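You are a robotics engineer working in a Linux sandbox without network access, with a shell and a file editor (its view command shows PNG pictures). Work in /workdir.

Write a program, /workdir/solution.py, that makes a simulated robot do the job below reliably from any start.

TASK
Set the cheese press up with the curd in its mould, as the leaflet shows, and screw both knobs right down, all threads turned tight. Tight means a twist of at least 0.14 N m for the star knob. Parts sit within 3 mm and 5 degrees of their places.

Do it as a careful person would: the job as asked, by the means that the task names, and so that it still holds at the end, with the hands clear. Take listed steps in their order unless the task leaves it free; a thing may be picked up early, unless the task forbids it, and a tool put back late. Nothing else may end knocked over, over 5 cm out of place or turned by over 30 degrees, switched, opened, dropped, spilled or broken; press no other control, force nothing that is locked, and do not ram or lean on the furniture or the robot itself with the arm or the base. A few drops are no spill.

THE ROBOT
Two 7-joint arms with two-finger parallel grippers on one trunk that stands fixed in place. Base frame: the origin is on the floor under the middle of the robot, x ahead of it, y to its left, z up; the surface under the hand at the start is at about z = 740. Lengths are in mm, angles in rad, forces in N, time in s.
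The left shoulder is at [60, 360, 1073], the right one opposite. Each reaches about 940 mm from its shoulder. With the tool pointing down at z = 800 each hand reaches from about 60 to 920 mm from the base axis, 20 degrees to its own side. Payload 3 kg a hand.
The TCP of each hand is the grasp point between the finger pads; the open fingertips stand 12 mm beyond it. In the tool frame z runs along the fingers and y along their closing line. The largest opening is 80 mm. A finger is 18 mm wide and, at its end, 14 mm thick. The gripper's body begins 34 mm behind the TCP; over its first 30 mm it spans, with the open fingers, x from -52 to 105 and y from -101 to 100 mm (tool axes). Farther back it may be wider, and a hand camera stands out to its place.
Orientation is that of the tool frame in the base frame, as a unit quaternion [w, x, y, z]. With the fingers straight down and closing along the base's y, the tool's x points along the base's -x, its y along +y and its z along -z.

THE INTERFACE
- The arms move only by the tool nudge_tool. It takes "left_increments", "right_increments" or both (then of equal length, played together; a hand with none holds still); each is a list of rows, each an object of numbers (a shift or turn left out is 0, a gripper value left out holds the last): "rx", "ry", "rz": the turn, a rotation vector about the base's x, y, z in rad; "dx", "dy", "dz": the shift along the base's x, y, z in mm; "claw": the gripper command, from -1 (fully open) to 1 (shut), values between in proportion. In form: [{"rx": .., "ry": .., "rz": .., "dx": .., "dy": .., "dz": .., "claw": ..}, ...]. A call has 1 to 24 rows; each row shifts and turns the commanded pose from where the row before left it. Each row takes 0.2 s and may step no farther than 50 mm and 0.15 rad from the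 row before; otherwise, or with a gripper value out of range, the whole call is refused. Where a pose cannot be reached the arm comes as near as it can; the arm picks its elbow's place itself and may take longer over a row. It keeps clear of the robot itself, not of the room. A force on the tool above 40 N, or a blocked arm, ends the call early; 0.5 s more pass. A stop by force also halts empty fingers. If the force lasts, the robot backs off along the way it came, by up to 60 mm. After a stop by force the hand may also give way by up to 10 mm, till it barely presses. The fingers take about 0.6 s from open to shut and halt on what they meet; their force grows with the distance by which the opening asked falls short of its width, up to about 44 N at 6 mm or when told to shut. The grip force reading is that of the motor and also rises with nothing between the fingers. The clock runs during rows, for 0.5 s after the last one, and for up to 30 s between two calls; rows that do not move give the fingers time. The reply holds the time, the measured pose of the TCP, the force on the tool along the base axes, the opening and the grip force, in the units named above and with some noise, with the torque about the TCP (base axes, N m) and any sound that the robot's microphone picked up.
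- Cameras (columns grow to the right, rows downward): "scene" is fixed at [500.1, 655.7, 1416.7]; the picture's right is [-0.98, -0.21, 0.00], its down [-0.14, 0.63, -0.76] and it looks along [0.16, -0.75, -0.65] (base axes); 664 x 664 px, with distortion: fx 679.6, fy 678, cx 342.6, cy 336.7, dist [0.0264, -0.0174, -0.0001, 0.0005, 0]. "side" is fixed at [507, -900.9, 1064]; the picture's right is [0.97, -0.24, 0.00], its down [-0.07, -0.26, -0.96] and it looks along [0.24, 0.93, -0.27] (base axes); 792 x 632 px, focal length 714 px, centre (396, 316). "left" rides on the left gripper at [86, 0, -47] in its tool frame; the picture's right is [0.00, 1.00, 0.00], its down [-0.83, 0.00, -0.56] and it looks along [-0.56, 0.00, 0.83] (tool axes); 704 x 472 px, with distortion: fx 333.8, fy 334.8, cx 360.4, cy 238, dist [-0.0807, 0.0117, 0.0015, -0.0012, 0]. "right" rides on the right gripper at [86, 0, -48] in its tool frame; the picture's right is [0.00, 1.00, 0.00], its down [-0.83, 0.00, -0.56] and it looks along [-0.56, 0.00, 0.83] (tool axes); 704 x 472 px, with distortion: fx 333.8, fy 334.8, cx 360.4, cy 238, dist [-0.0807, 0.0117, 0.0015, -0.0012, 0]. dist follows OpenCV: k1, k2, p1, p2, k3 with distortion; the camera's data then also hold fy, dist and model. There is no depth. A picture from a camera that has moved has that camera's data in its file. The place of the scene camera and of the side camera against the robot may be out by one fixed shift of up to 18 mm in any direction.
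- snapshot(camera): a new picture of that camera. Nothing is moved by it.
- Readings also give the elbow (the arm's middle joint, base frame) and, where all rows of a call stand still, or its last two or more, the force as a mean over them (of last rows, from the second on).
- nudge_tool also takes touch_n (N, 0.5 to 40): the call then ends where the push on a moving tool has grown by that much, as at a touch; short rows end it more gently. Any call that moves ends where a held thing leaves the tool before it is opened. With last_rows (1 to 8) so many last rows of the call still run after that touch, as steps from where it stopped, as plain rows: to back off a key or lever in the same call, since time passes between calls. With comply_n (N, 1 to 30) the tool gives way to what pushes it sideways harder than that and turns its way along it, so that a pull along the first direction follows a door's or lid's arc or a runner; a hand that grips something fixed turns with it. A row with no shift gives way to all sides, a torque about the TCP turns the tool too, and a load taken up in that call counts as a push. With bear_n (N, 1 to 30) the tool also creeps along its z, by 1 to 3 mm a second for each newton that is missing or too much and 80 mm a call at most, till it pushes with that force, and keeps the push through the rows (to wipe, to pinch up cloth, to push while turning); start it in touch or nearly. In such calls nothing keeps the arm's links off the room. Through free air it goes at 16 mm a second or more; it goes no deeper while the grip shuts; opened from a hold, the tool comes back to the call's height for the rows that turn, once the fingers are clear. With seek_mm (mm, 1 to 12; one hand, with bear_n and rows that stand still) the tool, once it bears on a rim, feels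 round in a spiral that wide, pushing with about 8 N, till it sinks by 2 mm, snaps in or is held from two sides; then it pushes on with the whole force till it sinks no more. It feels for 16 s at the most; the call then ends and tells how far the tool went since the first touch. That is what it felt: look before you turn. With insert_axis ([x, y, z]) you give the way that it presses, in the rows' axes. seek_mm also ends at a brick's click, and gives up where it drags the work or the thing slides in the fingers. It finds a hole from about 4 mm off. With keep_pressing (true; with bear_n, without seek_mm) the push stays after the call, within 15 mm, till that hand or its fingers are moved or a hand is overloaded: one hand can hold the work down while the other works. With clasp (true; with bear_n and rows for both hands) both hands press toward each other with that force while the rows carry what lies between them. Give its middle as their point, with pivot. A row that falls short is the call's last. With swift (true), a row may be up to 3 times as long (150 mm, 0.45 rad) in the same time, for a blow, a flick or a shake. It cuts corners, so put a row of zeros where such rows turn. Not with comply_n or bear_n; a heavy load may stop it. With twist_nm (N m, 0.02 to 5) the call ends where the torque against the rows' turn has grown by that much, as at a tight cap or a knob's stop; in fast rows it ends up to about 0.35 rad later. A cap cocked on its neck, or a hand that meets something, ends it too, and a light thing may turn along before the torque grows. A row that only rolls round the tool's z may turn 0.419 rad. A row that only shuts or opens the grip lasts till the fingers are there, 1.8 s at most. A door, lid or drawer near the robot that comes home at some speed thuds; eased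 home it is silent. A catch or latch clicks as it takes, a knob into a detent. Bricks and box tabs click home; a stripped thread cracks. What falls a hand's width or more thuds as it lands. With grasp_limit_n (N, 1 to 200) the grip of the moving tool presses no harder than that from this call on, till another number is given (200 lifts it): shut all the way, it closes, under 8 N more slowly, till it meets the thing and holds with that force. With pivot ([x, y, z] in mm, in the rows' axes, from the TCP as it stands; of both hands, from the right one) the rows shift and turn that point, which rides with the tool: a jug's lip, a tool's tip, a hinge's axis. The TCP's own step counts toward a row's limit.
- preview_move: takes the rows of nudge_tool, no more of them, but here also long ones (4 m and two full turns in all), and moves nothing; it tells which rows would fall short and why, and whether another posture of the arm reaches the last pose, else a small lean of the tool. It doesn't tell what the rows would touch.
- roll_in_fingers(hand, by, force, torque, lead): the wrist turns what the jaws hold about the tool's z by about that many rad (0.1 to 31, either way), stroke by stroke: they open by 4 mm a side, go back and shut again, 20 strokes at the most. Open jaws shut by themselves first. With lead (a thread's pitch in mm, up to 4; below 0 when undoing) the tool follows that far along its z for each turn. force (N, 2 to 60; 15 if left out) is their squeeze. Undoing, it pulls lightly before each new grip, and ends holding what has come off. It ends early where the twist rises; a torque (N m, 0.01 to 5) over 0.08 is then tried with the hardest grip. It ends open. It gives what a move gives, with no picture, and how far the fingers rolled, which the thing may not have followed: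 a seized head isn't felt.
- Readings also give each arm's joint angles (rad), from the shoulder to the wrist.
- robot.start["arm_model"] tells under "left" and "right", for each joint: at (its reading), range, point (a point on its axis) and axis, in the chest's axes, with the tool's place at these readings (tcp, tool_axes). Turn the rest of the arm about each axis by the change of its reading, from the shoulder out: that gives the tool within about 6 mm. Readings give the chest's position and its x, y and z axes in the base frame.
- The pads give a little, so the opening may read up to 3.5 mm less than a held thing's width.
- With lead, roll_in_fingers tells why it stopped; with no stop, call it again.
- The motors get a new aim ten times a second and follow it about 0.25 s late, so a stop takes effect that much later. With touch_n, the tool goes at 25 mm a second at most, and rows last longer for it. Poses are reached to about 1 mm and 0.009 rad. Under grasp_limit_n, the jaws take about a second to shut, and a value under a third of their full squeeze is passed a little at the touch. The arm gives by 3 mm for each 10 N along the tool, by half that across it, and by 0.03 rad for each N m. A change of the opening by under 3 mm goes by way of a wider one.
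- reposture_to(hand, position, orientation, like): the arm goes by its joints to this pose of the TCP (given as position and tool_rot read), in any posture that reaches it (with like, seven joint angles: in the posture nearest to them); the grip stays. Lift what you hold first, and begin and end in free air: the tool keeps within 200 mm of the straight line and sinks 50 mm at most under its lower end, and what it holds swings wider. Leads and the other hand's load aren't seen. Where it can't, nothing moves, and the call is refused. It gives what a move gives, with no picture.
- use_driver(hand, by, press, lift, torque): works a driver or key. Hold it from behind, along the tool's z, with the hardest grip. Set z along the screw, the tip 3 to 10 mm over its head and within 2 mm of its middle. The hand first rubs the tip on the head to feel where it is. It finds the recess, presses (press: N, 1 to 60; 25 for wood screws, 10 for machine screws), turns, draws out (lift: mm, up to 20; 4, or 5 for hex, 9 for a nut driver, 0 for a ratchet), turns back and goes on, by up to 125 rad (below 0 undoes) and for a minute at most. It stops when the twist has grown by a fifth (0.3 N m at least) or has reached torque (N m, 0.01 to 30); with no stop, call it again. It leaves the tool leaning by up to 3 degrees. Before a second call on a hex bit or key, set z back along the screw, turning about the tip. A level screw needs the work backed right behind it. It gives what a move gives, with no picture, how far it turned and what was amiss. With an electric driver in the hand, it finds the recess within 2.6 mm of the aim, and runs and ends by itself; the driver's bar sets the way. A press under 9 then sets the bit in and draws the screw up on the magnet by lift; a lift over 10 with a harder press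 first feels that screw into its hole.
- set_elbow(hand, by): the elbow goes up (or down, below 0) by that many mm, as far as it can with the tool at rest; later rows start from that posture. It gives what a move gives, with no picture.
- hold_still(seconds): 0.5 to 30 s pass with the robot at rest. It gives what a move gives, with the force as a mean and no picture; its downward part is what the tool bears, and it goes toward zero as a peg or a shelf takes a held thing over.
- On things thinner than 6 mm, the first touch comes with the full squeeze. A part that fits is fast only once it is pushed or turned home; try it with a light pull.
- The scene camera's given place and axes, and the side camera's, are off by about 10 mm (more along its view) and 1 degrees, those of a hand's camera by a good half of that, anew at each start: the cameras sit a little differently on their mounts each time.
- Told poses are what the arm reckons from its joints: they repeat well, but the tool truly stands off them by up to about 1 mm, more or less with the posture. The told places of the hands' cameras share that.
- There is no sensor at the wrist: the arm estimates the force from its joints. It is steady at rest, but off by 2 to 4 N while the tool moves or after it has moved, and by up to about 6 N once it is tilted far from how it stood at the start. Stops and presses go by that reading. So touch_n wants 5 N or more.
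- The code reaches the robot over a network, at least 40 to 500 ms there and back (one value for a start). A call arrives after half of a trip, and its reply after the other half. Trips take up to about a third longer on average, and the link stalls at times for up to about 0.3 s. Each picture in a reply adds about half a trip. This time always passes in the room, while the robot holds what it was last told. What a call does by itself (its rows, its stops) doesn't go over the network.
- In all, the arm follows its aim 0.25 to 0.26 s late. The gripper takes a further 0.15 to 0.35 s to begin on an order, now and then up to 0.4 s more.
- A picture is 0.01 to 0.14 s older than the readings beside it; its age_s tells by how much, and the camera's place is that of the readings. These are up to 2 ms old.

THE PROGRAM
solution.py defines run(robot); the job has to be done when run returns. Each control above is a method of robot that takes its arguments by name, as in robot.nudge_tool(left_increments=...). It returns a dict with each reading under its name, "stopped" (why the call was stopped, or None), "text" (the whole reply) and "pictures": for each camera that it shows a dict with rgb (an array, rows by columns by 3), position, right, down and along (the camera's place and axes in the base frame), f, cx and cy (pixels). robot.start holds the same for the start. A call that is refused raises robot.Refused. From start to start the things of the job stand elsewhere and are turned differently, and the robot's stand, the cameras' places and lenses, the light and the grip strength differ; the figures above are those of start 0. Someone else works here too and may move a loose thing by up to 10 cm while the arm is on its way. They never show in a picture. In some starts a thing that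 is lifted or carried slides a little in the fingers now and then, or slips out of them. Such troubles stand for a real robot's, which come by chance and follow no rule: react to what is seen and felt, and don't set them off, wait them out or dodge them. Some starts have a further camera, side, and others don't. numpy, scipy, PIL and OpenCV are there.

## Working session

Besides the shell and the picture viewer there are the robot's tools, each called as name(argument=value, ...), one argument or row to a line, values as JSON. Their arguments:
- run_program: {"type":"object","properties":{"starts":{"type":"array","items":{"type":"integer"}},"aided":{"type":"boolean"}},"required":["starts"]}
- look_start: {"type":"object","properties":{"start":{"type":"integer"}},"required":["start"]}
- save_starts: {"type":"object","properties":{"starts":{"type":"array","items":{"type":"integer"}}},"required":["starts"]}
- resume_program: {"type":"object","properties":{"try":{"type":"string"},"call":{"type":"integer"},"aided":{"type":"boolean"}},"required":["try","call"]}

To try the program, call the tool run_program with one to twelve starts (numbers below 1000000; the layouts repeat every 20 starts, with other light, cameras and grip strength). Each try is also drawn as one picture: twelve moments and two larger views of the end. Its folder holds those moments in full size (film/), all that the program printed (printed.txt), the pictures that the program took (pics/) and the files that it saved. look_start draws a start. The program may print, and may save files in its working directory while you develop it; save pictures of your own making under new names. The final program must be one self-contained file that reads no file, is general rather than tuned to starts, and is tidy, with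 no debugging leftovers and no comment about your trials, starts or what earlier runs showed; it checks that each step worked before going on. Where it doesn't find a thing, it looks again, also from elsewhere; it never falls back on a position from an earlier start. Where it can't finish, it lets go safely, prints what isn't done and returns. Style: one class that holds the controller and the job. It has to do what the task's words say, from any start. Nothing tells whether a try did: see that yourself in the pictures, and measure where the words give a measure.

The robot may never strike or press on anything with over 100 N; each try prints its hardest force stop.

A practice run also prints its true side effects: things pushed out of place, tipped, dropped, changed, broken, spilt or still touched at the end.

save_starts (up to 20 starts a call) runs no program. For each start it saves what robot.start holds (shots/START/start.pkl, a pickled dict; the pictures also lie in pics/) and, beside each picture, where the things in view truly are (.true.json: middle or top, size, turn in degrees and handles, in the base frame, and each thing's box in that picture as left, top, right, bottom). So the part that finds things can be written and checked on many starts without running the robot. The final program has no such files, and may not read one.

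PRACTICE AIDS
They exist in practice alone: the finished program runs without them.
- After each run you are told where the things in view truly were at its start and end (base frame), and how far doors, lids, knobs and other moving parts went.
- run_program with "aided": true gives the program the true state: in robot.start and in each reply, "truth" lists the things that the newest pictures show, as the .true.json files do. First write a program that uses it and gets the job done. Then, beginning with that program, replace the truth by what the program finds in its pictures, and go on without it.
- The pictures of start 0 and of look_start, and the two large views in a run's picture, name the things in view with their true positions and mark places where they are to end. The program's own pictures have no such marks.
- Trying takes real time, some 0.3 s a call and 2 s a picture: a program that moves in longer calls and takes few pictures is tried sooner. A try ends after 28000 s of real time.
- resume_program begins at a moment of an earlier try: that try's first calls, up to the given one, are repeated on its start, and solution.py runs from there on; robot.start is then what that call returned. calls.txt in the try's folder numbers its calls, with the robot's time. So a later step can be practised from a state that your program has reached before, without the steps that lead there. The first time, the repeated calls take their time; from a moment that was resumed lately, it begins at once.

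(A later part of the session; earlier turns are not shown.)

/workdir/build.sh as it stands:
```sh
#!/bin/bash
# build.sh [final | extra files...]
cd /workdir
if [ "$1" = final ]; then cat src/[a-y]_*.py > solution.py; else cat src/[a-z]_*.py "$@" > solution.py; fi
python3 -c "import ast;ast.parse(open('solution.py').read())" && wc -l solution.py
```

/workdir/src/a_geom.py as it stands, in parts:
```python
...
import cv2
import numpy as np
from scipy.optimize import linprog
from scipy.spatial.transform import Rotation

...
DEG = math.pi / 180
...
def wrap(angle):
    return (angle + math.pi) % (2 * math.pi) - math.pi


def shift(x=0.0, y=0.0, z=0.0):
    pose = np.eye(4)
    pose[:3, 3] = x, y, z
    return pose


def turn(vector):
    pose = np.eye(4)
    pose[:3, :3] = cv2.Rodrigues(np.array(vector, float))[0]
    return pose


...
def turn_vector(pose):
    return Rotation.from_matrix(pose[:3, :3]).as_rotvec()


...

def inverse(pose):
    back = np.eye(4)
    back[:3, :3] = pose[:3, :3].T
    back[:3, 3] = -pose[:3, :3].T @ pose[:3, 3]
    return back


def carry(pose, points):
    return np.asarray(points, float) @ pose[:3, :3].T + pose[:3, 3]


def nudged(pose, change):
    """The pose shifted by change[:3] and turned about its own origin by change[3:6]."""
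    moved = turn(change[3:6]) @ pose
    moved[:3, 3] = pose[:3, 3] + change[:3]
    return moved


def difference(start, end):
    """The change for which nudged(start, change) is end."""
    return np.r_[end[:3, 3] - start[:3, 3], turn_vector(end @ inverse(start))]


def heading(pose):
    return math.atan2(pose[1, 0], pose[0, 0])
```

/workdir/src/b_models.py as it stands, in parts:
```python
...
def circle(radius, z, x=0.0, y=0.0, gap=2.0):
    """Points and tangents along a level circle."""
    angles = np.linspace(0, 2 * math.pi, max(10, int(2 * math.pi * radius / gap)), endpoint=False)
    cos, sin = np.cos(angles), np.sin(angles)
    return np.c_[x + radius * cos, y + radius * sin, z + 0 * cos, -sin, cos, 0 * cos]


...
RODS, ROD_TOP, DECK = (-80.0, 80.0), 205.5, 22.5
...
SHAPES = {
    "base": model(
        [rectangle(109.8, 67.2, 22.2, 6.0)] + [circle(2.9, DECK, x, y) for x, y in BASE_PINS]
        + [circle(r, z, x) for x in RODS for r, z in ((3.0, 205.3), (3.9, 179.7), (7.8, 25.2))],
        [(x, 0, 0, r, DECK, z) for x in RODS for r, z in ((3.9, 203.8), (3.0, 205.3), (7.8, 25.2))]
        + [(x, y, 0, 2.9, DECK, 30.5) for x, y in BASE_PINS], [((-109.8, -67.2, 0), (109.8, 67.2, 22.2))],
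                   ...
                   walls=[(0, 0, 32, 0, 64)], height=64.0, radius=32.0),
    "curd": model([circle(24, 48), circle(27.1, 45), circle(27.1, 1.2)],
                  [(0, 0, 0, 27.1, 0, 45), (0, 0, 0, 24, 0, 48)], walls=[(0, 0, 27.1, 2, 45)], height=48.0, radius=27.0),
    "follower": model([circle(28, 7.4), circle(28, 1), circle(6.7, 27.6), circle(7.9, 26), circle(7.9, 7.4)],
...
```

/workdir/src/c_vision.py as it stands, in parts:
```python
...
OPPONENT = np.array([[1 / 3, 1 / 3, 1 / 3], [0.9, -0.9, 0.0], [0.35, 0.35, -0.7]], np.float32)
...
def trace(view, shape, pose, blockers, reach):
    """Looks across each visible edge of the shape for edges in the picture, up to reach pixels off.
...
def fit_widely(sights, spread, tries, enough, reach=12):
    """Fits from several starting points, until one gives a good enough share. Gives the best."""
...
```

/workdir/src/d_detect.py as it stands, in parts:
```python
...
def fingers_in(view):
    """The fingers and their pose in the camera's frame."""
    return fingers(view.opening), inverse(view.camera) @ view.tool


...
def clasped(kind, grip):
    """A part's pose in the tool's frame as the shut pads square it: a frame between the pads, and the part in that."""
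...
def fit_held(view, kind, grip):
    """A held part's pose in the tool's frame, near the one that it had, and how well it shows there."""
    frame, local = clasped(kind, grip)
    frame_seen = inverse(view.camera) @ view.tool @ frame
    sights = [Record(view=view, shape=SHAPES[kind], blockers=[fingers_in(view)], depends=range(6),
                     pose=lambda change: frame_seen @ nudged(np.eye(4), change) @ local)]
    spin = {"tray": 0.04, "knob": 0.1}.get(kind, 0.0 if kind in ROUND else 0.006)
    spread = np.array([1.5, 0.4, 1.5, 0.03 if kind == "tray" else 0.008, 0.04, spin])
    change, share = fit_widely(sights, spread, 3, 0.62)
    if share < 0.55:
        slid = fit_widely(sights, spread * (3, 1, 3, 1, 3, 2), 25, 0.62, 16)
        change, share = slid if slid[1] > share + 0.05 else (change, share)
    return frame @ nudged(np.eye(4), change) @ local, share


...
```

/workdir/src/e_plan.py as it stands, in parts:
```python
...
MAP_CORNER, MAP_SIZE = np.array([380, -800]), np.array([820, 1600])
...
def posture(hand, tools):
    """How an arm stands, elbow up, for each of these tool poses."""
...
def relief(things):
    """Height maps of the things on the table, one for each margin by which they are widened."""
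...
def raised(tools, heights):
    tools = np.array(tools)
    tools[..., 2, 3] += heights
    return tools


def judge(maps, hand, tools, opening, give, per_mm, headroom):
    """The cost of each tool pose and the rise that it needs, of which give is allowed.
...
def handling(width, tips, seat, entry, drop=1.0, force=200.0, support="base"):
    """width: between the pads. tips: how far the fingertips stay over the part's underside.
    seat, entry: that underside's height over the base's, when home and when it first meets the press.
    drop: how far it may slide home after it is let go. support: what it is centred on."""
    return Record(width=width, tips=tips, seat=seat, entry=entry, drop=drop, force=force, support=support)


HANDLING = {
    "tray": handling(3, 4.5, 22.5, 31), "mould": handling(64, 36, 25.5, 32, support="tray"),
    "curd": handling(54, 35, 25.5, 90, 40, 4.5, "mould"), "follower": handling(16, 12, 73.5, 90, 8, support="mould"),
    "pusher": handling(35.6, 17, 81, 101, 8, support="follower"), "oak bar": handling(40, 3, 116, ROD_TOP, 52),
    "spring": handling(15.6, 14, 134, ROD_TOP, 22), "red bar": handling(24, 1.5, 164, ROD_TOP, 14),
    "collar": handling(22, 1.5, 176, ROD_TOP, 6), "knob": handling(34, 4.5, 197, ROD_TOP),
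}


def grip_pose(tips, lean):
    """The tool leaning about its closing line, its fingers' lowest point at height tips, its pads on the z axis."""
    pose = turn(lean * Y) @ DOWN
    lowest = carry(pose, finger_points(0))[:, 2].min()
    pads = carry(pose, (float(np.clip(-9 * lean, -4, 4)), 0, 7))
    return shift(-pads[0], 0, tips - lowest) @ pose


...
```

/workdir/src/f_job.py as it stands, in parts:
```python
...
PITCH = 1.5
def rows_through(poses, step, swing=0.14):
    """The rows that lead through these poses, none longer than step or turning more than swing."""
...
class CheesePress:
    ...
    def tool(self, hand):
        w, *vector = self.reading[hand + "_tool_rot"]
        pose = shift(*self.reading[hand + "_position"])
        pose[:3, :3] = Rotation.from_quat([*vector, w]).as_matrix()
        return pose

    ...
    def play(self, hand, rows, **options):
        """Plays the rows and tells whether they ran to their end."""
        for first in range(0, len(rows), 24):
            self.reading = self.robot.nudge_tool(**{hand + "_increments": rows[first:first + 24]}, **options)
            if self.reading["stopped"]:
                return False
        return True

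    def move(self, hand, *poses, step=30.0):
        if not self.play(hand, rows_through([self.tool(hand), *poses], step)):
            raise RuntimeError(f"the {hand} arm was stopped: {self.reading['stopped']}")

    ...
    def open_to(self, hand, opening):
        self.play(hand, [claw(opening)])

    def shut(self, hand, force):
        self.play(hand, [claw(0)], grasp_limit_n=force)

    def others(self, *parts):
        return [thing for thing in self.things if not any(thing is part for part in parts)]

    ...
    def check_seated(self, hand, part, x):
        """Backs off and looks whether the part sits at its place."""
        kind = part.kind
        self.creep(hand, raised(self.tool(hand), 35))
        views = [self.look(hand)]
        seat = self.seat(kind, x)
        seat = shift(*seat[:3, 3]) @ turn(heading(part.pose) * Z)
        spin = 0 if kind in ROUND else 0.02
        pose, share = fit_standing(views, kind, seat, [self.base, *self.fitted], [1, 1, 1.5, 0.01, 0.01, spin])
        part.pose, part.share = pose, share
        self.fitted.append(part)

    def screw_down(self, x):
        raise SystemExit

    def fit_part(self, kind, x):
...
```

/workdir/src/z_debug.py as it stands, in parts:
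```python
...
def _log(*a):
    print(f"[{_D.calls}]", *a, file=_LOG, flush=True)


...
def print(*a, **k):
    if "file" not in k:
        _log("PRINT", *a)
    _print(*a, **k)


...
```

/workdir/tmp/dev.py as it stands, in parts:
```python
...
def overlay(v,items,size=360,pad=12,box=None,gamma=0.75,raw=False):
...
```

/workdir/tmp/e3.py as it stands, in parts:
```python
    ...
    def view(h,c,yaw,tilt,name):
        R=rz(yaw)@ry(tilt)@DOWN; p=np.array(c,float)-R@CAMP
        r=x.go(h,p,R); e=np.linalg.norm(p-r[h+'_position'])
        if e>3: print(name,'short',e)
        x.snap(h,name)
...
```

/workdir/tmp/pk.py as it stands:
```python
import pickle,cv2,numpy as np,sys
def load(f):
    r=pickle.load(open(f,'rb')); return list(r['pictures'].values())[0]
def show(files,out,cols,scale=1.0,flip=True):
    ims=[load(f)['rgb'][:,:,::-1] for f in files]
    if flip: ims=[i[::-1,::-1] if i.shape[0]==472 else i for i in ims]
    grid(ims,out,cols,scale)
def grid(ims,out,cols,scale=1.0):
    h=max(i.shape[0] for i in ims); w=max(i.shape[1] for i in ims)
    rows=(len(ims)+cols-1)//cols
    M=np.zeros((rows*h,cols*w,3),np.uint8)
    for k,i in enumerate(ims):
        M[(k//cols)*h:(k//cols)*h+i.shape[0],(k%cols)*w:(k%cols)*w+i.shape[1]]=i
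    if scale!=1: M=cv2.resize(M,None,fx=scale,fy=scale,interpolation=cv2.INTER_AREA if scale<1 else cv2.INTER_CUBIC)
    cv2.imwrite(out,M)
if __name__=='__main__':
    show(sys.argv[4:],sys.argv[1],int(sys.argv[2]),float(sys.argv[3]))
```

View /workdir/runs/008_start0/film.png

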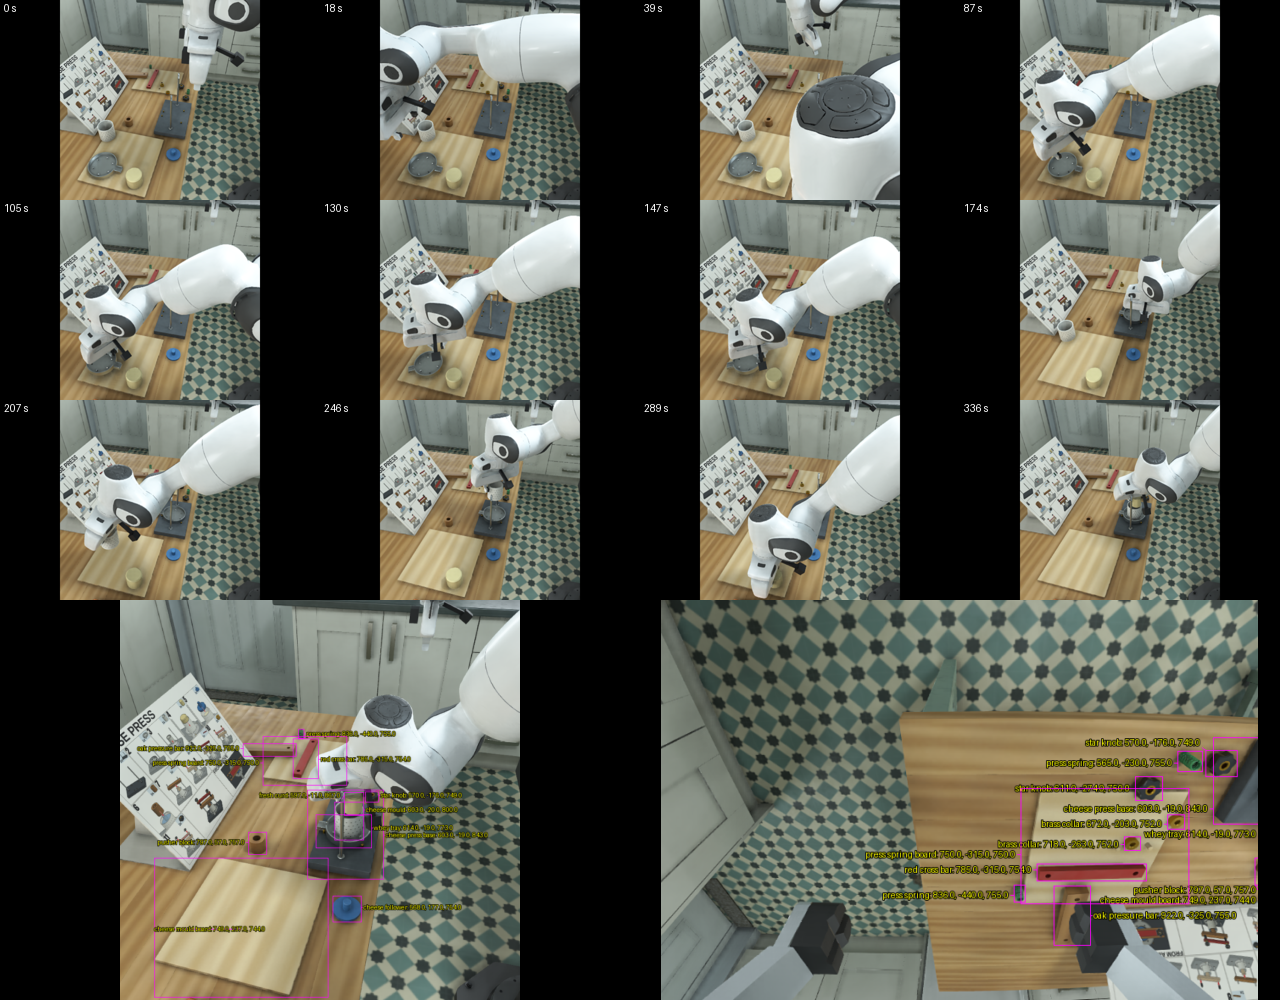

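```bash
cd /workdir && cat > tmp/rv.py <<'EOF'
from dev import *
import json
def load_run(run):
    d=glob.glob(f'/workdir/runs/{run}*')[0]; D=pickle.load(open(d+'/looks.pkl','rb')); D['dir']=d
    if D['bare'] is not None: D['bare']=np.unpackbits(D['bare'])[:MAP_SIZE.prod()]>0
    return D
def get(D,call):
    L=[l for l in D['looks'] if l['call']==call and 'view' in l][0]; v=Record(**L['view'])
    f=sorted(glob.glob(f"{D['dir']}/pics/*{call+D.get('off',0):03d}_{v.hand}.png"),key=len)[0]
    v.rgb=cv2.imread(f)[:,:,::-1]; im=cv2.transform(np.asarray(v.rgb,np.float32),OPPONENT); im[...,1:]=cv2.GaussianBlur(im[...,1:],(0,0),0.7); v.image=im
    return v,Record(**L['state'])
def state(D,call):
    return Record(**[l for l in D['looks'] if l['call']<=call][-1]['state'])
def items(v,S,only=None):
    back=inverse(v.camera); T=[]
    for t in S.things:
        pose=v.tool@S.held.grip if S.held and t is S.held.part else t.pose
        if only is None or t.kind in only: T.append((SHAPES[t.kind],back@pose))
    return [(s,p,[fingers_in(v)]+[o for o in T if o[1] is not p]) for s,p in T]
def full(v,its,gamma=0.8):
    im=(255*(v.rgb[:,:,::-1]/255.)**gamma).astype(np.uint8).copy()
    for shape,pose,bl in its:
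        t=trace(v,shape,pose,bl,3)
        if t is None: continue
        ok=(t.strength*np.exp(-0.5*(t.places/0.8)**2)).max(1)
        for (x,y),o in zip(t.pixels,ok): cv2.circle(im,(int(x*16),int(y*16)),12,(0,255,0) if o>0.4 else (255,0,255),-1,cv2.LINE_AA,4)
    return im[::-1,::-1]
if __name__=='__main__':
    D=load_run(sys.argv[1]); ims=[]
    for a in sys.argv[2:]:
        raw=a.endswith('r'); v,S=get(D,int(a.rstrip('r'))); ims.append(full(v,[] if raw else items(v,S)))
    grid(ims,'tmp/m1.png',min(2,len(ims)),1.0 if len(ims)<=4 else 0.75)
EOF
ls runs/008_start0/pics | grep png | tr '\n' ' '; python3 tmp/rv.py 008 146 152 162r 168r
```

```text
000_left.png 000_right.png 000_scene.png 000_side.png 005_left.png 009_left.png 013_left.png 016_left.png 023_right.png 027_right.png 031_right.png 034_right.png 044_left.png 047_left.png 055_left.png 062_left.png 072_left.png 076_left.png 083_left.png 087_left.png 092_left.png 096_left.png 104_left.png 110_left.png 113_left.png 120_left.png 125_left.png 134_left.png 137_left.png 144_left.png 147_left.png 152_left.png 156_left.png 164_left.png 171_left.png 174_left.png 181_left.png 187_left.png 192_left.png 198_left.png 205_left.png 210_left.png Traceback (most recent call last):
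  File "/workdir/tmp/rv.py", line 31, in <module>
    raw=a.endswith('r'); v,S=get(D,int(a.rstrip('r'))); ims.append(full(v,[] if raw else items(v,S)))
                             ~~~^^^^^^^^^^^^^^^^^^^^^^
  File "/workdir/tmp/rv.py", line 9, in get
    f=sorted(glob.glob(f"{D['dir']}/pics/*{call+D.get('off',0):03d}_{v.hand}.png"),key=len)[0]
      ~~~~~~~~~~~~~~~~~~~~~~~~~~~~~~~~~~~~~~~~~~~~~~~~~~~~~~~~~~~~~~~~~~~~~~~~~~~~~~~~~~~~~^^^
IndexError: list index out of range
```

View /workdir/tmp/m1.png

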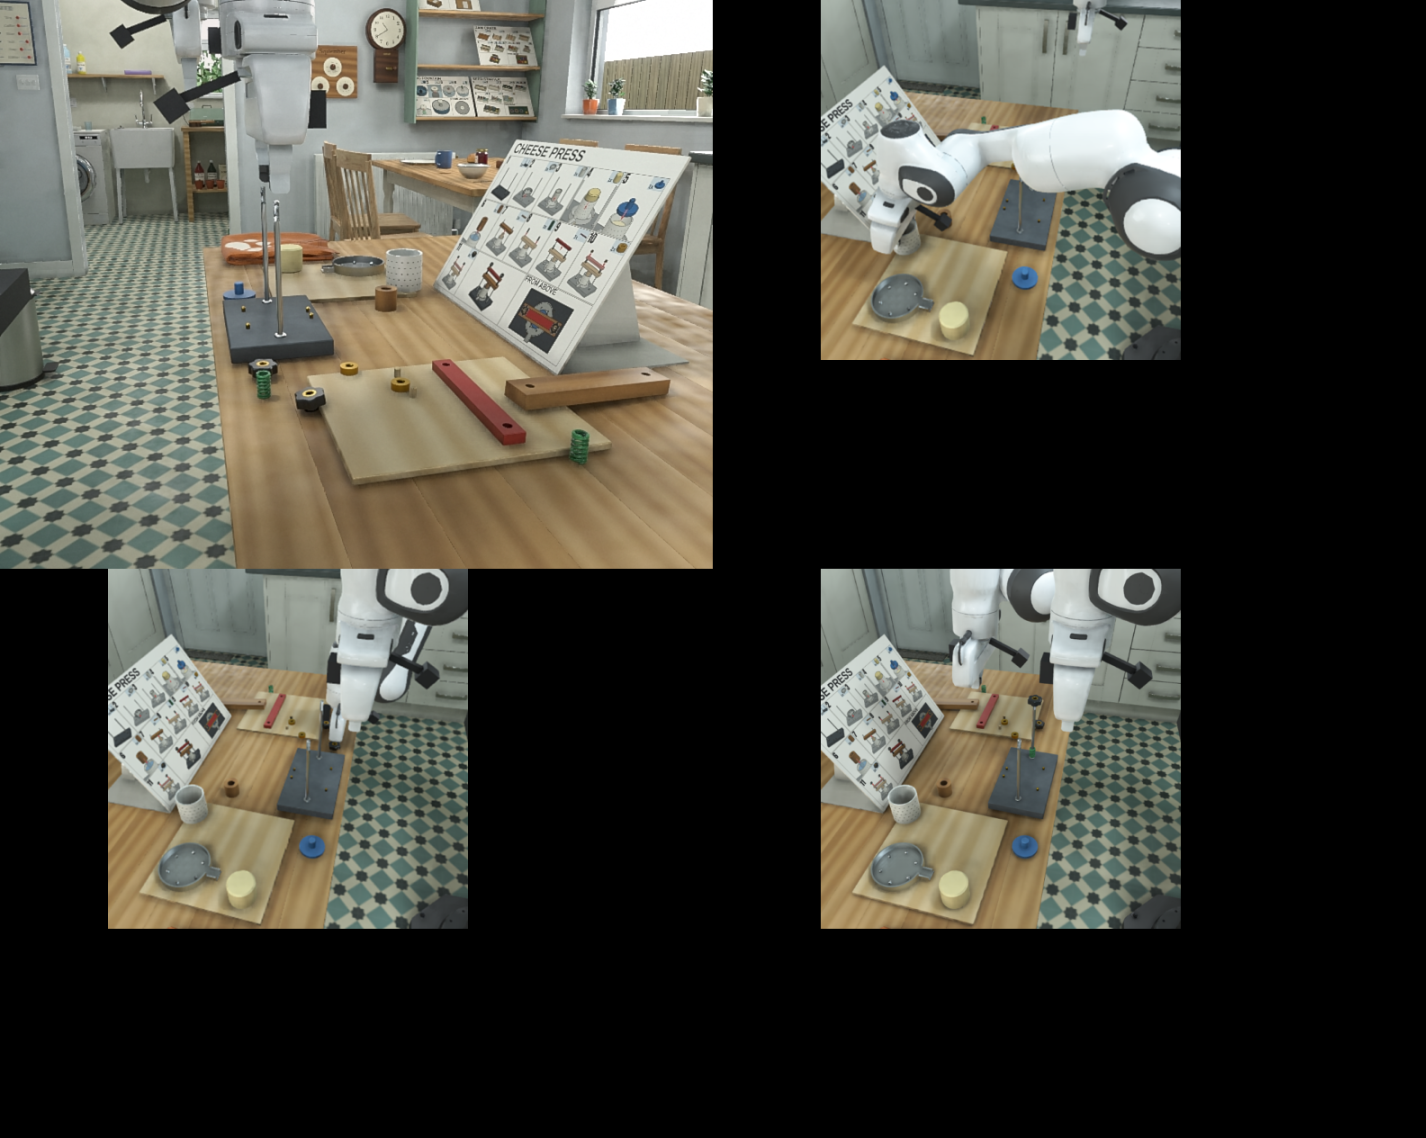

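```bash
cd /workdir && python3 - <<'EOF'
p='tmp/rv.py'; s=open(p).read()
s=s.replace('''    L=[l for l in D['looks'] if l['call']==call and 'view' in l][0]; v=Record(**L['view'])
    f=sorted(glob.glob(f"{D['dir']}/pics/*{call+D.get('off',0):03d}_{v.hand}.png"),key=len)[0]
''','''    LL=[l for l in D['looks'] if 'view' in l]; k=[l['call'] for l in LL].index(call); L=LL[k]; v=Record(**L['view'])
    F=sorted([f for f in glob.glob(f"{D['dir']}/pics/*.png") if f.endswith(('left.png','right.png'))],key=lambda f:int(os.path.basename(f).split('_')[0])); f=F[len(F)-len(LL)+k]
''')
open(p,'w').write(s)
EOF
python3 tmp/rv.py 008 146 152 162r 168r; sed -n '30,52p' runs/008_start0/calls.txt | tr '\n' ';'
```

```text
30 88.1 s nudge_tool;31 89.9 s nudge_tool;32 91.0 s nudge_tool;33 92.3 s hold_still;34 92.9 s snapshot;35 95.4 s nudge_tool;36 96.8 s hold_still;37 97.2 s snapshot;38 98.6 s nudge_tool;39 100.9 s nudge_tool;40 102.1 s nudge_tool;41 103.8 s nudge_tool;42 105.1 s hold_still;43 105.5 s snapshot;44 111.4 s nudge_tool;45 113.8 s nudge_tool;46 117.3 s nudge_tool;47 118.6 s hold_still;48 119.0 s snapshot;49 121.4 s nudge_tool;50 122.8 s nudge_tool;51 124.3 s nudge_tool;52 130.2 s nudge_tool;
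```

View /workdir/tmp/m1.png

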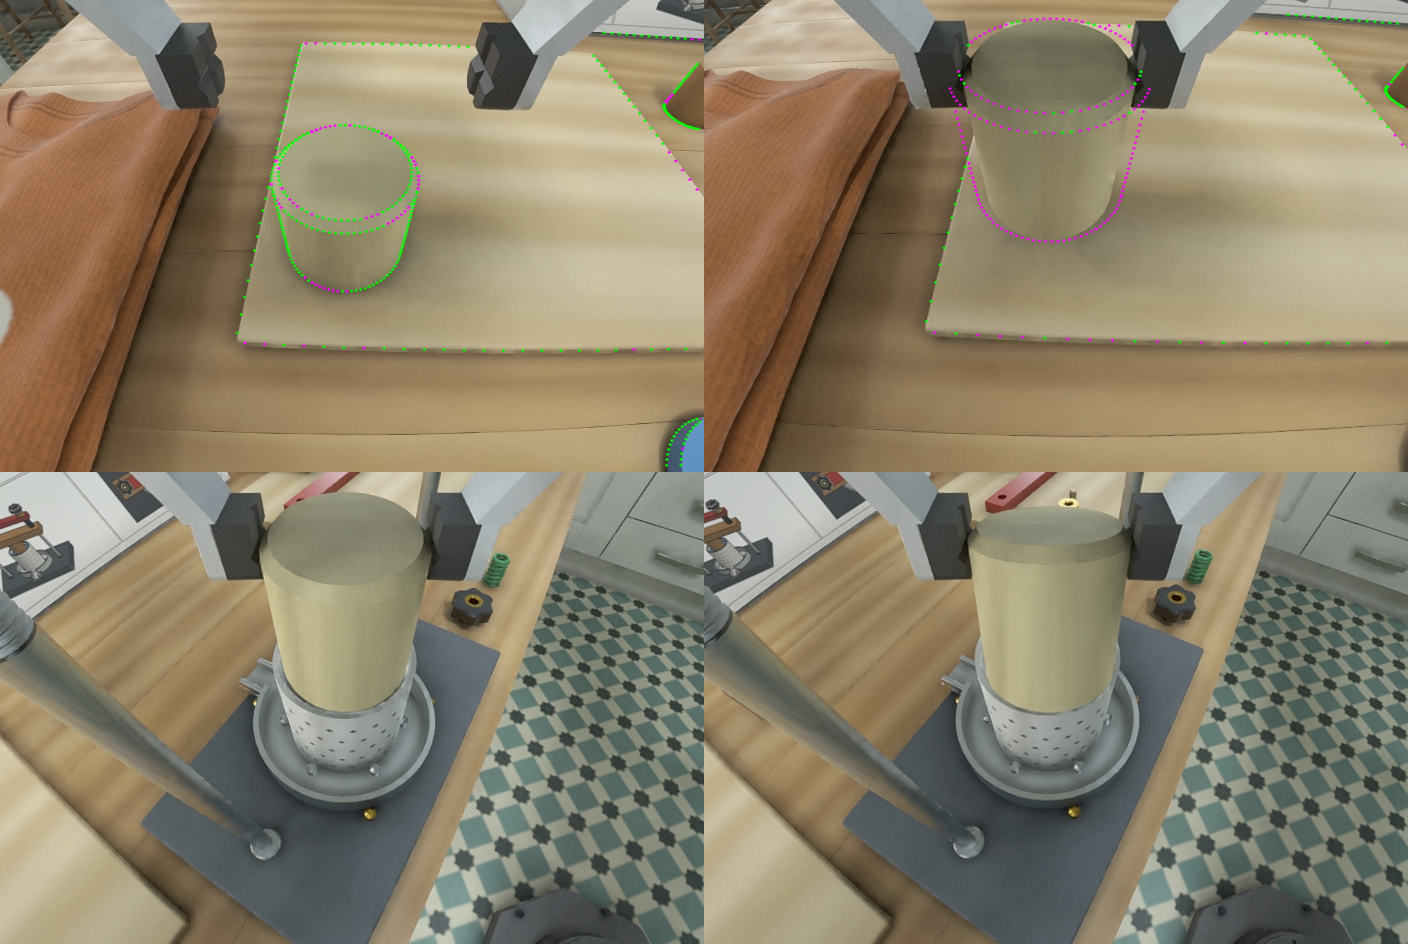

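```bash
cd /workdir && python3 - <<'EOF'
p='src/a_geom.py'; s=open(p).read()
a=s.index("def inverse(pose):"); b=s.index("def carry(")
s=s[:a]+s[b:]
s=s.replace("import numpy as np\n","import numpy as np\nfrom numpy.linalg import inv as inverse\n")
open(p,'w').write(s)
EOF
cat > tmp/curd.py <<'EOF'
from rv import *
D=load_run('008'); ims=[]
v,S=get(D,152); grip=S.held.grip
for c in (152,158,162):
    v,S=get(D,c); frame,local=clasped('curd',grip); F=inverse(v.camera)@v.tool@frame; sy=v.opening/54.2
    def pose(ch): return F@nudged(np.eye(4),ch[:6])@local@shift(0,0,24)@inverse(turn(heading(local)*Z))@np.diag([1+ch[6],sy+ch[7],1+ch[8],1])@shift(0,0,-24)
    sg=[Record(view=v,shape=SHAPES['curd'],blockers=[fingers_in(v)],depends=range(9),pose=pose)]
    ch,sh=fit_widely(sg,np.array([1,.4,1,.008,.03,0,.04,.03,.04]),10,0.9); print(c,v.opening,sy,sh,ch)
    ims.append(overlay(v,[(SHAPES['curd'],pose(ch),[fingers_in(v)])],450))
grid(ims,'tmp/m1.png',3)
EOF
python3 tmp/curd.py
```

```text
152 47.0 0.8671586715867158 0.6913115078991472 [ 0.482  0.093  0.287  0.     0.008  0.     0.012 -0.01  -0.033]
158 47.0 0.8671586715867158 0.7841366033974024 [ 0.487  0.086  0.308  0.001  0.009  0.     0.014 -0.01  -0.033]
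162 47.0 0.8671586715867158 0.7714377880861814 [ 0.461  0.091  0.252  0.001  0.007 -0.     0.009 -0.01  -0.031]
```

View /workdir/tmp/m1.png

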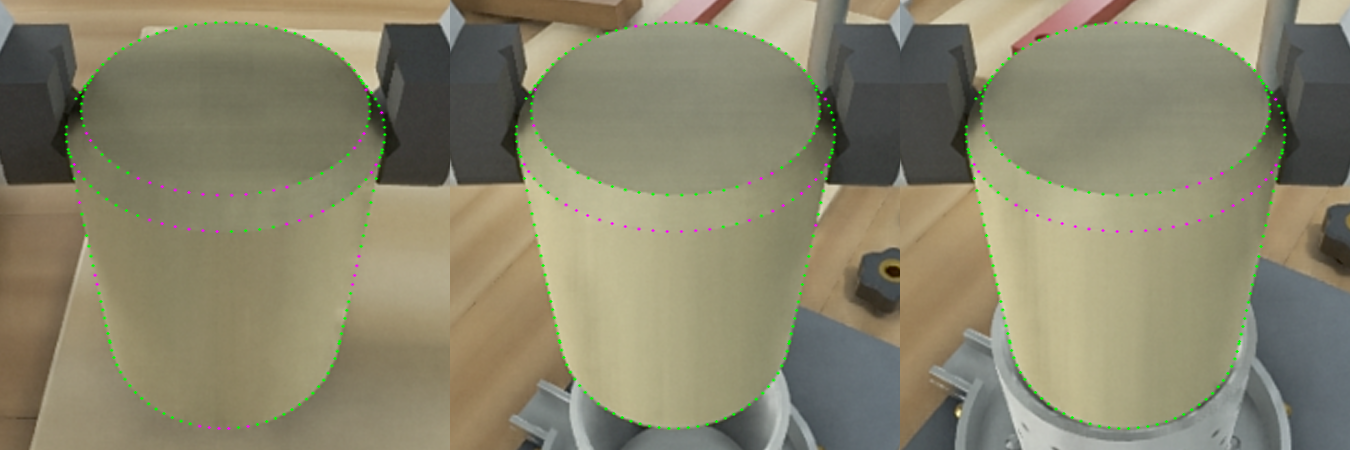

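```bash
cd /workdir && python3 - <<'EOF'
p='src/b_models.py'; s=open(p).read()
s=s.replace('''circle(27.1, 45), circle(27.1, 1.2)],
                  [(0, 0, 0, 27.1, 0, 45), (0, 0, 0, 24, 0, 48)], walls=[(0, 0, 27.1, 2, 45)]''','''circle(27.1, 45), circle(27.1, 2.8)],
                  [(0, 0, 0, 27.1, 2.8, 45), (0, 0, 0, 24, 0, 48)], walls=[(0, 0, 27.1, 3, 45)]''')
open(p,'w').write(s)
p='src/d_detect.py'; s=open(p).read()
s=s.replace('''    frame_seen = inverse(view.camera) @ view.tool @ frame
''','''    frame_seen = inverse(view.camera) @ view.tool @ frame
    squashed = np.diag([1, min(1, (view.opening - 0.5) / 54.2) if kind == "curd" else 1, 1, 1]) @ local
''').replace("pose=lambda change: frame_seen @ nudged(np.eye(4), change) @ local)]","pose=lambda change: frame_seen @ nudged(np.eye(4), change) @ squashed)]")
open(p,'w').write(s)
p='src/e_plan.py'; s=open(p).read()
a=s.index('HANDLING = {'); b=s.index('def grip_pose')
s=s[:a]+'''HANDLING = {
    "tray": handling(3, 4.5, 23.8, 31), "mould": handling(64, 36, 27, 33.5, support="tray"),
    "curd": handling(54, 35, 27, 91, 40, 4.0, "mould"), "follower": handling(16, 12, 75, 91, 8, support="mould"),
    "pusher": handling(35.6, 17, 82.4, 102.5, 8, support="follower"), "oak bar": handling(40, 3, 117.4, ROD_TOP, 52),
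    "spring": handling(15.6, 14, 135.1, ROD_TOP, 22), "red bar": handling(24, 1.5, 165.1, ROD_TOP, 14),
    "collar": handling(22, 1.5, 176.8, ROD_TOP, 6), "knob": handling(34, 4.5, 197, ROD_TOP),
}


'''+s[b:]
s+='''

def swung(tool, axis, angles):
    """The tool turned by each of these angles about the upright line through the point axis."""
    return np.array([shift(*axis) @ turn(angle * Z) @ shift(*-axis) @ tool for angle in angles])


def stroke_range(maps, hand, tool, axis, sink):
    """How far the tool can swing clockwise from here, and the longest stroke of whole lobes that ends there."""
    angles = np.arange(-130, 131, 10) * DEG
    tools = swung(tool, axis, angles)
    costs = judge(maps, hand, raised(tools, -sink), HANDLING["knob"].width + 14, 0.5, 0, sink)[0]
    rolls = posture(hand, tools).roll
    here = len(angles) // 2
    fine = (costs < costs[here] + 5) & (np.abs(rolls - rolls[here]) < 2.8) | (np.abs(angles) < 31 * DEG)
    back, on = (int(np.argmin(np.r_[side, False])) - 1 for side in (fine[here::-1], fine[here:]))
    lobes = (back + on) // 6
    return max(back - (back + on - 6 * lobes) // 2, 1) * 10 * DEG, lobes * 60 * DEG
'''
open(p,'w').write(s)
p='src/f_job.py'; s=open(p).read()
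s=s.replace('''    def screw_down(self, x):
        raise SystemExit
''','''    def swing(self, hand, axis, angle, sink, pace, **options):
        """Turns the tool about the upright line through axis while it sinks. Gives the angle that it made."""
        start = self.tool(hand)
        shares = np.linspace(0, 1, math.ceil(abs(angle) / pace) + 1)
        self.play(hand, rows_through(raised(swung(start, axis, angle * shares), -sink * shares), 20, pace + 0.01),
                  swift=pace > 0.14, **options)
        return angle + wrap(turn_vector(self.tool(hand) @ inverse(start))[2] - angle)

    def screw_down(self, x):
        hand, part = self.held.hand, self.held.part
        axis = self.seat("knob", x)[:3, 3]
        first, stroke = stroke_range(relief(self.others(part, self.base)), hand, self.tool(hand), axis, 18)
        _log("   stroke", first / DEG, stroke / DEG)
        home, turned, angle = self.tool(hand), 0.0, first
        home[2, 3] += 1
        self.held = None

        def say(tag):
            r = self.reading
            _log("     ", tag, f"{turned / 6.283:.2f}", r[hand + "_position"], "F", r[hand + "_contact_force"], "T", r[hand + "_ft_torque"], "w", r[hand + "_grip_width"], r[hand + "_grip_force"], r["stopped"])
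        while turned < 16 * 2 * math.pi:
            fast = turned < 9 * 2 * math.pi
            if not fast and x > 0:
                self.reading = self.robot.roll_in_fingers(hand=hand, by=25, force=15, torque=0.25, lead=1.5)
                _log(self.reading["text"])
                break
            turned -= self.swing(hand, axis, -angle, PITCH * angle / 2 / math.pi, 0.3 if fast else 0.1, twist_nm=0.2 if fast else 0.12)
            say("turned")
            if self.reading["stopped"] and not fast:
                break
            self.open_to(hand, 46)
            angle = stroke
            self.swing(hand, axis, stroke, 0, 0.4)
            goal = raised(swung(home, axis, [stroke - first])[0], -PITCH * turned / 2 / math.pi)
            self.move(hand, nudged(self.tool(hand), np.r_[difference(self.tool(hand), goal)[:3], 0, 0, 0]))
            self.shut(hand, 15)
            say("shut  ")
        self.held = Record(hand=hand, part=part, grip=inverse(self.tool(hand)) @ raised(self.seat("knob", x), -PITCH * turned / 2 / math.pi))
''')
s=s.replace('''        seat = self.seat(kind, x)
        seat = shift(*seat[:3, 3]) @''','''        seat = raised(self.seat(kind, x), -17 * (kind == "knob"))
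        seat = shift(*seat[:3, 3]) @''')
open(p,'w').write(s)
EOF
./build.sh
```

```text
1591 solution.py
```

run_program(
  starts=[0,5,10,7],
)

```text
start 0: the program ran to its end; ended at 1156 s after 660 calls; force stops 0; side effects: none; picture: runs/009_start0/film.png
truly, at the start (base frame, mm): cheese press base middle [603.0, -19.0, 843.0], turned 90.0 degrees; whey tray middle [799.0, 290.0, 757.0], turned -92.0 degrees; cheese mould middle [858.0, 148.0, 780.0], turned 25.0 degrees; fresh curd middle [676.0, 321.0, 772.0], turned -92.0 degrees; cheese follower middle [568.0, 177.0, 754.0], turned -90.0 degrees; pusher block middle [797.0, 57.0, 757.0], turned -50.0 degrees; oak pressure bar middle [922.0, -325.0, 755.0], turned -175.0 degrees; red cross bar middle [785.0, -315.0, 754.0], turned -90.0 degrees; press spring middle [836.0, -440.0, 755.0], turned -116.0 degrees; brass collar middle [672.0, -203.0, 752.0], turned -93.0 degrees; press spring middle [565.0, -230.0, 755.0], turned 175.0 degrees; brass collar middle [718.0, -263.0, 752.0], turned 156.0 degrees; star knob middle [570.0, -176.0, 749.0], turned -163.0 degrees; star knob middle [611.0, -274.0, 750.0], turned 174.0 degrees; press spring board middle [750.0, -315.0, 750.0], turned -90.0 degrees; cheese mould board middle [749.0, 237.0, 744.0], turned -92.0 degrees
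truly, at the end (base frame, mm): cheese press base middle [602.0, -19.0, 843.0], turned 89.0 degrees; whey tray middle [613.0, -19.0, 773.0], turned 89.0 degrees; cheese mould middle [602.0, -19.0, 800.0], turned -36.0 degrees; fresh curd middle [602.0, -18.0, 792.0], turned -142.0 degrees; cheese follower middle [602.0, -18.0, 830.0], turned -121.0 degrees; pusher block middle [602.0, -18.0, 841.0], turned -41.0 degrees; oak pressure bar middle [603.0, -20.0, 868.0], turned 89.0 degrees; red cross bar middle [603.0, -19.0, 913.0], turned -91.0 degrees; press spring middle [604.0, 62.0, 892.0], turned 123.0 degrees; brass collar middle [601.0, -99.0, 923.0], turned -174.0 degrees; press spring middle [601.0, -99.0, 892.0], turned 144.0 degrees; brass collar middle [604.0, 61.0, 923.0], turned 147.0 degrees; star knob middle [601.0, -99.0, 939.0], turned -61.0 degrees; star knob middle [611.0, -274.0, 750.0], turned 174.0 degrees; orange t-shirt middle [671.0, 511.0, 751.0], its own corners (two of the hem, then the upper outer ends) [[790.0, 535.0, 753.0], [788.0, 469.0, 749.0], [702.0, 441.0, 749.0], [703.0, 584.0, 751.0]], the middle of its top edge [796.0, 514.0, 748.0], 27% lying open; press spring board middle [750.0, -315.0, 750.0], turned -90.0 degrees
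Setback: the knob is nowhere to be seen
Setback: the knob is nowhere to be seen
Setback: the knob is nowhere to be seen

start 5: the program ran to its end; ended at 207 s after 132 calls; force stops 0; side effects: press curd is still touched; picture: runs/009_start5/film.png
truly, at the start (base frame, mm): cheese press base middle [695.0, -115.0, 843.0], turned 36.0 degrees; whey tray middle [812.0, 215.0, 757.0], turned 0.0 degrees; cheese mould middle [843.0, 92.0, 780.0], turned 26.0 degrees; fresh curd middle [660.0, 234.0, 772.0], turned -85.0 degrees; cheese follower middle [694.0, 87.0, 762.0], turned -82.0 degrees; pusher block middle [598.0, 151.0, 757.0], turned 159.0 degrees; oak pressure bar middle [851.0, -410.0, 757.0], turned -90.0 degrees; red cross bar middle [786.0, -411.0, 754.0], turned -90.0 degrees; press spring middle [678.0, -485.0, 763.0], turned -11.0 degrees; brass collar middle [746.0, -553.0, 744.0], turned 71.0 degrees; press spring middle [797.0, -561.0, 755.0], turned -87.0 degrees; brass collar middle [560.0, -515.0, 744.0], turned 157.0 degrees; star knob middle [734.0, -273.0, 749.0], turned -80.0 degrees; star knob middle [578.0, -406.0, 749.0], turned -83.0 degrees; press spring board middle [751.0, -411.0, 750.0], turned -90.0 degrees; cheese mould board middle [741.0, 159.0, 744.0], turned -85.0 degrees
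truly, at the end (base frame, mm): cheese press base middle [695.0, -115.0, 843.0], turned 36.0 degrees; whey tray middle [701.0, -124.0, 773.0], turned 36.0 degrees; cheese mould middle [696.0, -114.0, 800.0], turned 32.0 degrees; fresh curd middle [661.0, 233.0, 791.0], turned -84.0 degrees; cheese follower middle [694.0, 87.0, 762.0], turned -82.0 degrees; pusher block middle [598.0, 151.0, 757.0], turned 159.0 degrees; oak pressure bar middle [851.0, -410.0, 757.0], turned -90.0 degrees; red cross bar middle [786.0, -411.0, 754.0], turned -90.0 degrees; press spring middle [678.0, -485.0, 763.0], turned -11.0 degrees; brass collar middle [746.0, -553.0, 744.0], turned 71.0 degrees; press spring middle [797.0, -561.0, 755.0], turned -87.0 degrees; brass collar middle [560.0, -515.0, 744.0], turned 157.0 degrees; star knob middle [734.0, -273.0, 749.0], turned -80.0 degrees; star knob middle [578.0, -406.0, 749.0], turned -83.0 degrees; cheese mould board middle [741.0, 159.0, 744.0], turned -85.0 degrees; orange t-shirt middle [670.0, 411.0, 751.0], its own corners (two of the hem, then the upper outer ends) [[790.0, 435.0, 753.0], [788.0, 369.0, 749.0], [702.0, 341.0, 749.0], [703.0, 484.0, 751.0]], the middle of its top edge [796.0, 414.0, 748.0], 27% lying open
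Setback: the fingers missed the tray
Setback: the curd can't be fitted the way it is held
Setback: the curd can't be fitted the way it is held
Setback: the curd can't be fitted the way it is held

start 10: the program ran to its end; ended at 154 s after 80 calls; force stops 0; side effects: press tray is still touched; picture: runs/009_start10/film.png
truly, at the start (base frame, mm): cheese press base middle [778.0, 21.0, 843.0], turned 89.0 degrees; whey tray middle [887.0, 377.0, 756.0], turned -159.0 degrees; cheese mould middle [855.0, 222.0, 780.0], turned -30.0 degrees; fresh curd middle [578.0, 306.0, 764.0], turned 149.0 degrees; cheese follower middle [588.0, 87.0, 754.0], turned -158.0 degrees; pusher block middle [584.0, 166.0, 757.0], turned 16.0 degrees; oak pressure bar middle [592.0, -207.0, 753.0], turned 98.0 degrees; red cross bar middle [675.0, -428.0, 746.0], turned -24.0 degrees; press spring middle [690.0, -172.0, 763.0], turned -9.0 degrees; brass collar middle [710.0, -249.0, 752.0], turned 30.0 degrees; press spring middle [778.0, -173.0, 763.0], turned 100.0 degrees; brass collar middle [612.0, -66.0, 744.0], turned 19.0 degrees; star knob middle [660.0, -225.0, 757.0], turned -90.0 degrees; star knob middle [793.0, -278.0, 757.0], turned 100.0 degrees; cheese mould board middle [752.0, 299.0, 744.0], turned -89.0 degrees; press spring board middle [750.0, -265.0, 750.0], turned -90.0 degrees
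truly, at the end (base frame, mm): cheese press base middle [778.0, 21.0, 843.0], turned 89.0 degrees; whey tray middle [784.0, 327.0, 757.0], turned 136.0 degrees; cheese mould middle [855.0, 222.0, 780.0], turned -30.0 degrees; fresh curd middle [578.0, 306.0, 764.0], turned 149.0 degrees; cheese follower middle [588.0, 87.0, 754.0], turned -158.0 degrees; pusher block middle [584.0, 166.0, 757.0], turned 16.0 degrees; oak pressure bar middle [592.0, -207.0, 753.0], turned 98.0 degrees; red cross bar middle [675.0, -428.0, 746.0], turned -24.0 degrees; press spring middle [690.0, -172.0, 763.0], turned -9.0 degrees; brass collar middle [710.0, -249.0, 752.0], turned 30.0 degrees; press spring middle [778.0, -173.0, 763.0], turned 100.0 degrees; brass collar middle [612.0, -66.0, 744.0], turned 19.0 degrees; star knob middle [660.0, -225.0, 757.0], turned -90.0 degrees; star knob middle [793.0, -278.0, 757.0], turned 100.0 degrees; cheese mould board middle [752.0, 299.0, 744.0], turned -89.0 degrees; orange t-shirt middle [671.0, 561.0, 751.0], its own corners (two of the hem, then the upper outer ends) [[790.0, 585.0, 753.0], [788.0, 519.0, 749.0], [702.0, 491.0, 749.0], [703.0, 634.0, 751.0]], the middle of its top edge [796.0, 564.0, 748.0], 27% lying open
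Setback: the left hand met something: stopped in row 4 (left hand): the force on the tool changed by as much as was asked; the commanded pose now lies on the row's line, as far along as the tool got
Setback: the left hand met something: stopped in row 4 (left hand): the force on the tool changed by as much as was asked; the commanded pose now lies on the row's line, as far along as the tool got
Setback: the left hand met something: stopped in row 4 (left hand): the force on the tool changed by as much as was asked; the commanded pose now lies on the row's line, as far along as the tool got

start 7: the program ran to its end; ended at 562 s after 370 calls; force stops 0; side effects: press spring1 is still touched; picture: runs/009_start7/film.png
truly, at the start (base frame, mm): cheese press base middle [795.0, 54.0, 843.0], turned -82.0 degrees; whey tray middle [827.0, 395.0, 757.0], turned -103.0 degrees; cheese mould middle [748.0, 233.0, 780.0], turned 106.0 degrees; fresh curd middle [675.0, 427.0, 772.0], turned -90.0 degrees; cheese follower middle [578.0, 403.0, 754.0], turned -61.0 degrees; pusher block middle [584.0, 163.0, 757.0], turned -19.0 degrees; oak pressure bar middle [792.0, -160.0, 757.0], turned 3.0 degrees; red cross bar middle [763.0, -310.0, 754.0], turned -90.0 degrees; press spring middle [603.0, 78.0, 755.0], turned -75.0 degrees; brass collar middle [826.0, -347.0, 744.0], turned 85.0 degrees; press spring middle [673.0, -378.0, 755.0], turned 19.0 degrees; brass collar middle [681.0, -261.0, 752.0], turned 89.0 degrees; star knob middle [574.0, -161.0, 749.0], turned -74.0 degrees; star knob middle [563.0, -363.0, 749.0], turned -173.0 degrees; cheese mould board middle [750.0, 345.0, 744.0], turned -90.0 degrees; press spring board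 middle [750.0, -215.0, 750.0], turned -90.0 degrees
truly, at the end (base frame, mm): cheese press base middle [795.0, 54.0, 843.0], turned -82.0 degrees; whey tray middle [784.0, 52.0, 773.0], turned -82.0 degrees; cheese mould middle [795.0, 54.0, 800.0], turned 114.0 degrees; fresh curd middle [795.0, 53.0, 792.0], turned -152.0 degrees; cheese follower middle [794.0, 54.0, 830.0], turned -42.0 degrees; pusher block middle [794.0, 54.0, 841.0], turned -92.0 degrees; oak pressure bar middle [794.0, 53.0, 868.0], turned -82.0 degrees; red cross bar middle [763.0, -310.0, 754.0], turned -90.0 degrees; press spring middle [785.0, 133.0, 892.0], turned -107.0 degrees; brass collar middle [826.0, -347.0, 744.0], turned 85.0 degrees; press spring middle [802.0, -30.0, 965.0], turned 128.0 degrees; brass collar middle [681.0, -261.0, 752.0], turned 89.0 degrees; star knob middle [574.0, -161.0, 749.0], turned -74.0 degrees; star knob middle [563.0, -363.0, 749.0], turned -173.0 degrees; cheese press leaflet middle [1015.0, 60.0, 873.0], turned -90.0 degrees; press spring board middle [750.0, -215.0, 750.0], turned -90.0 degrees
Setback: the spring does not go in
Setback: the spring does not go in
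Setback: the spring does not go in
```

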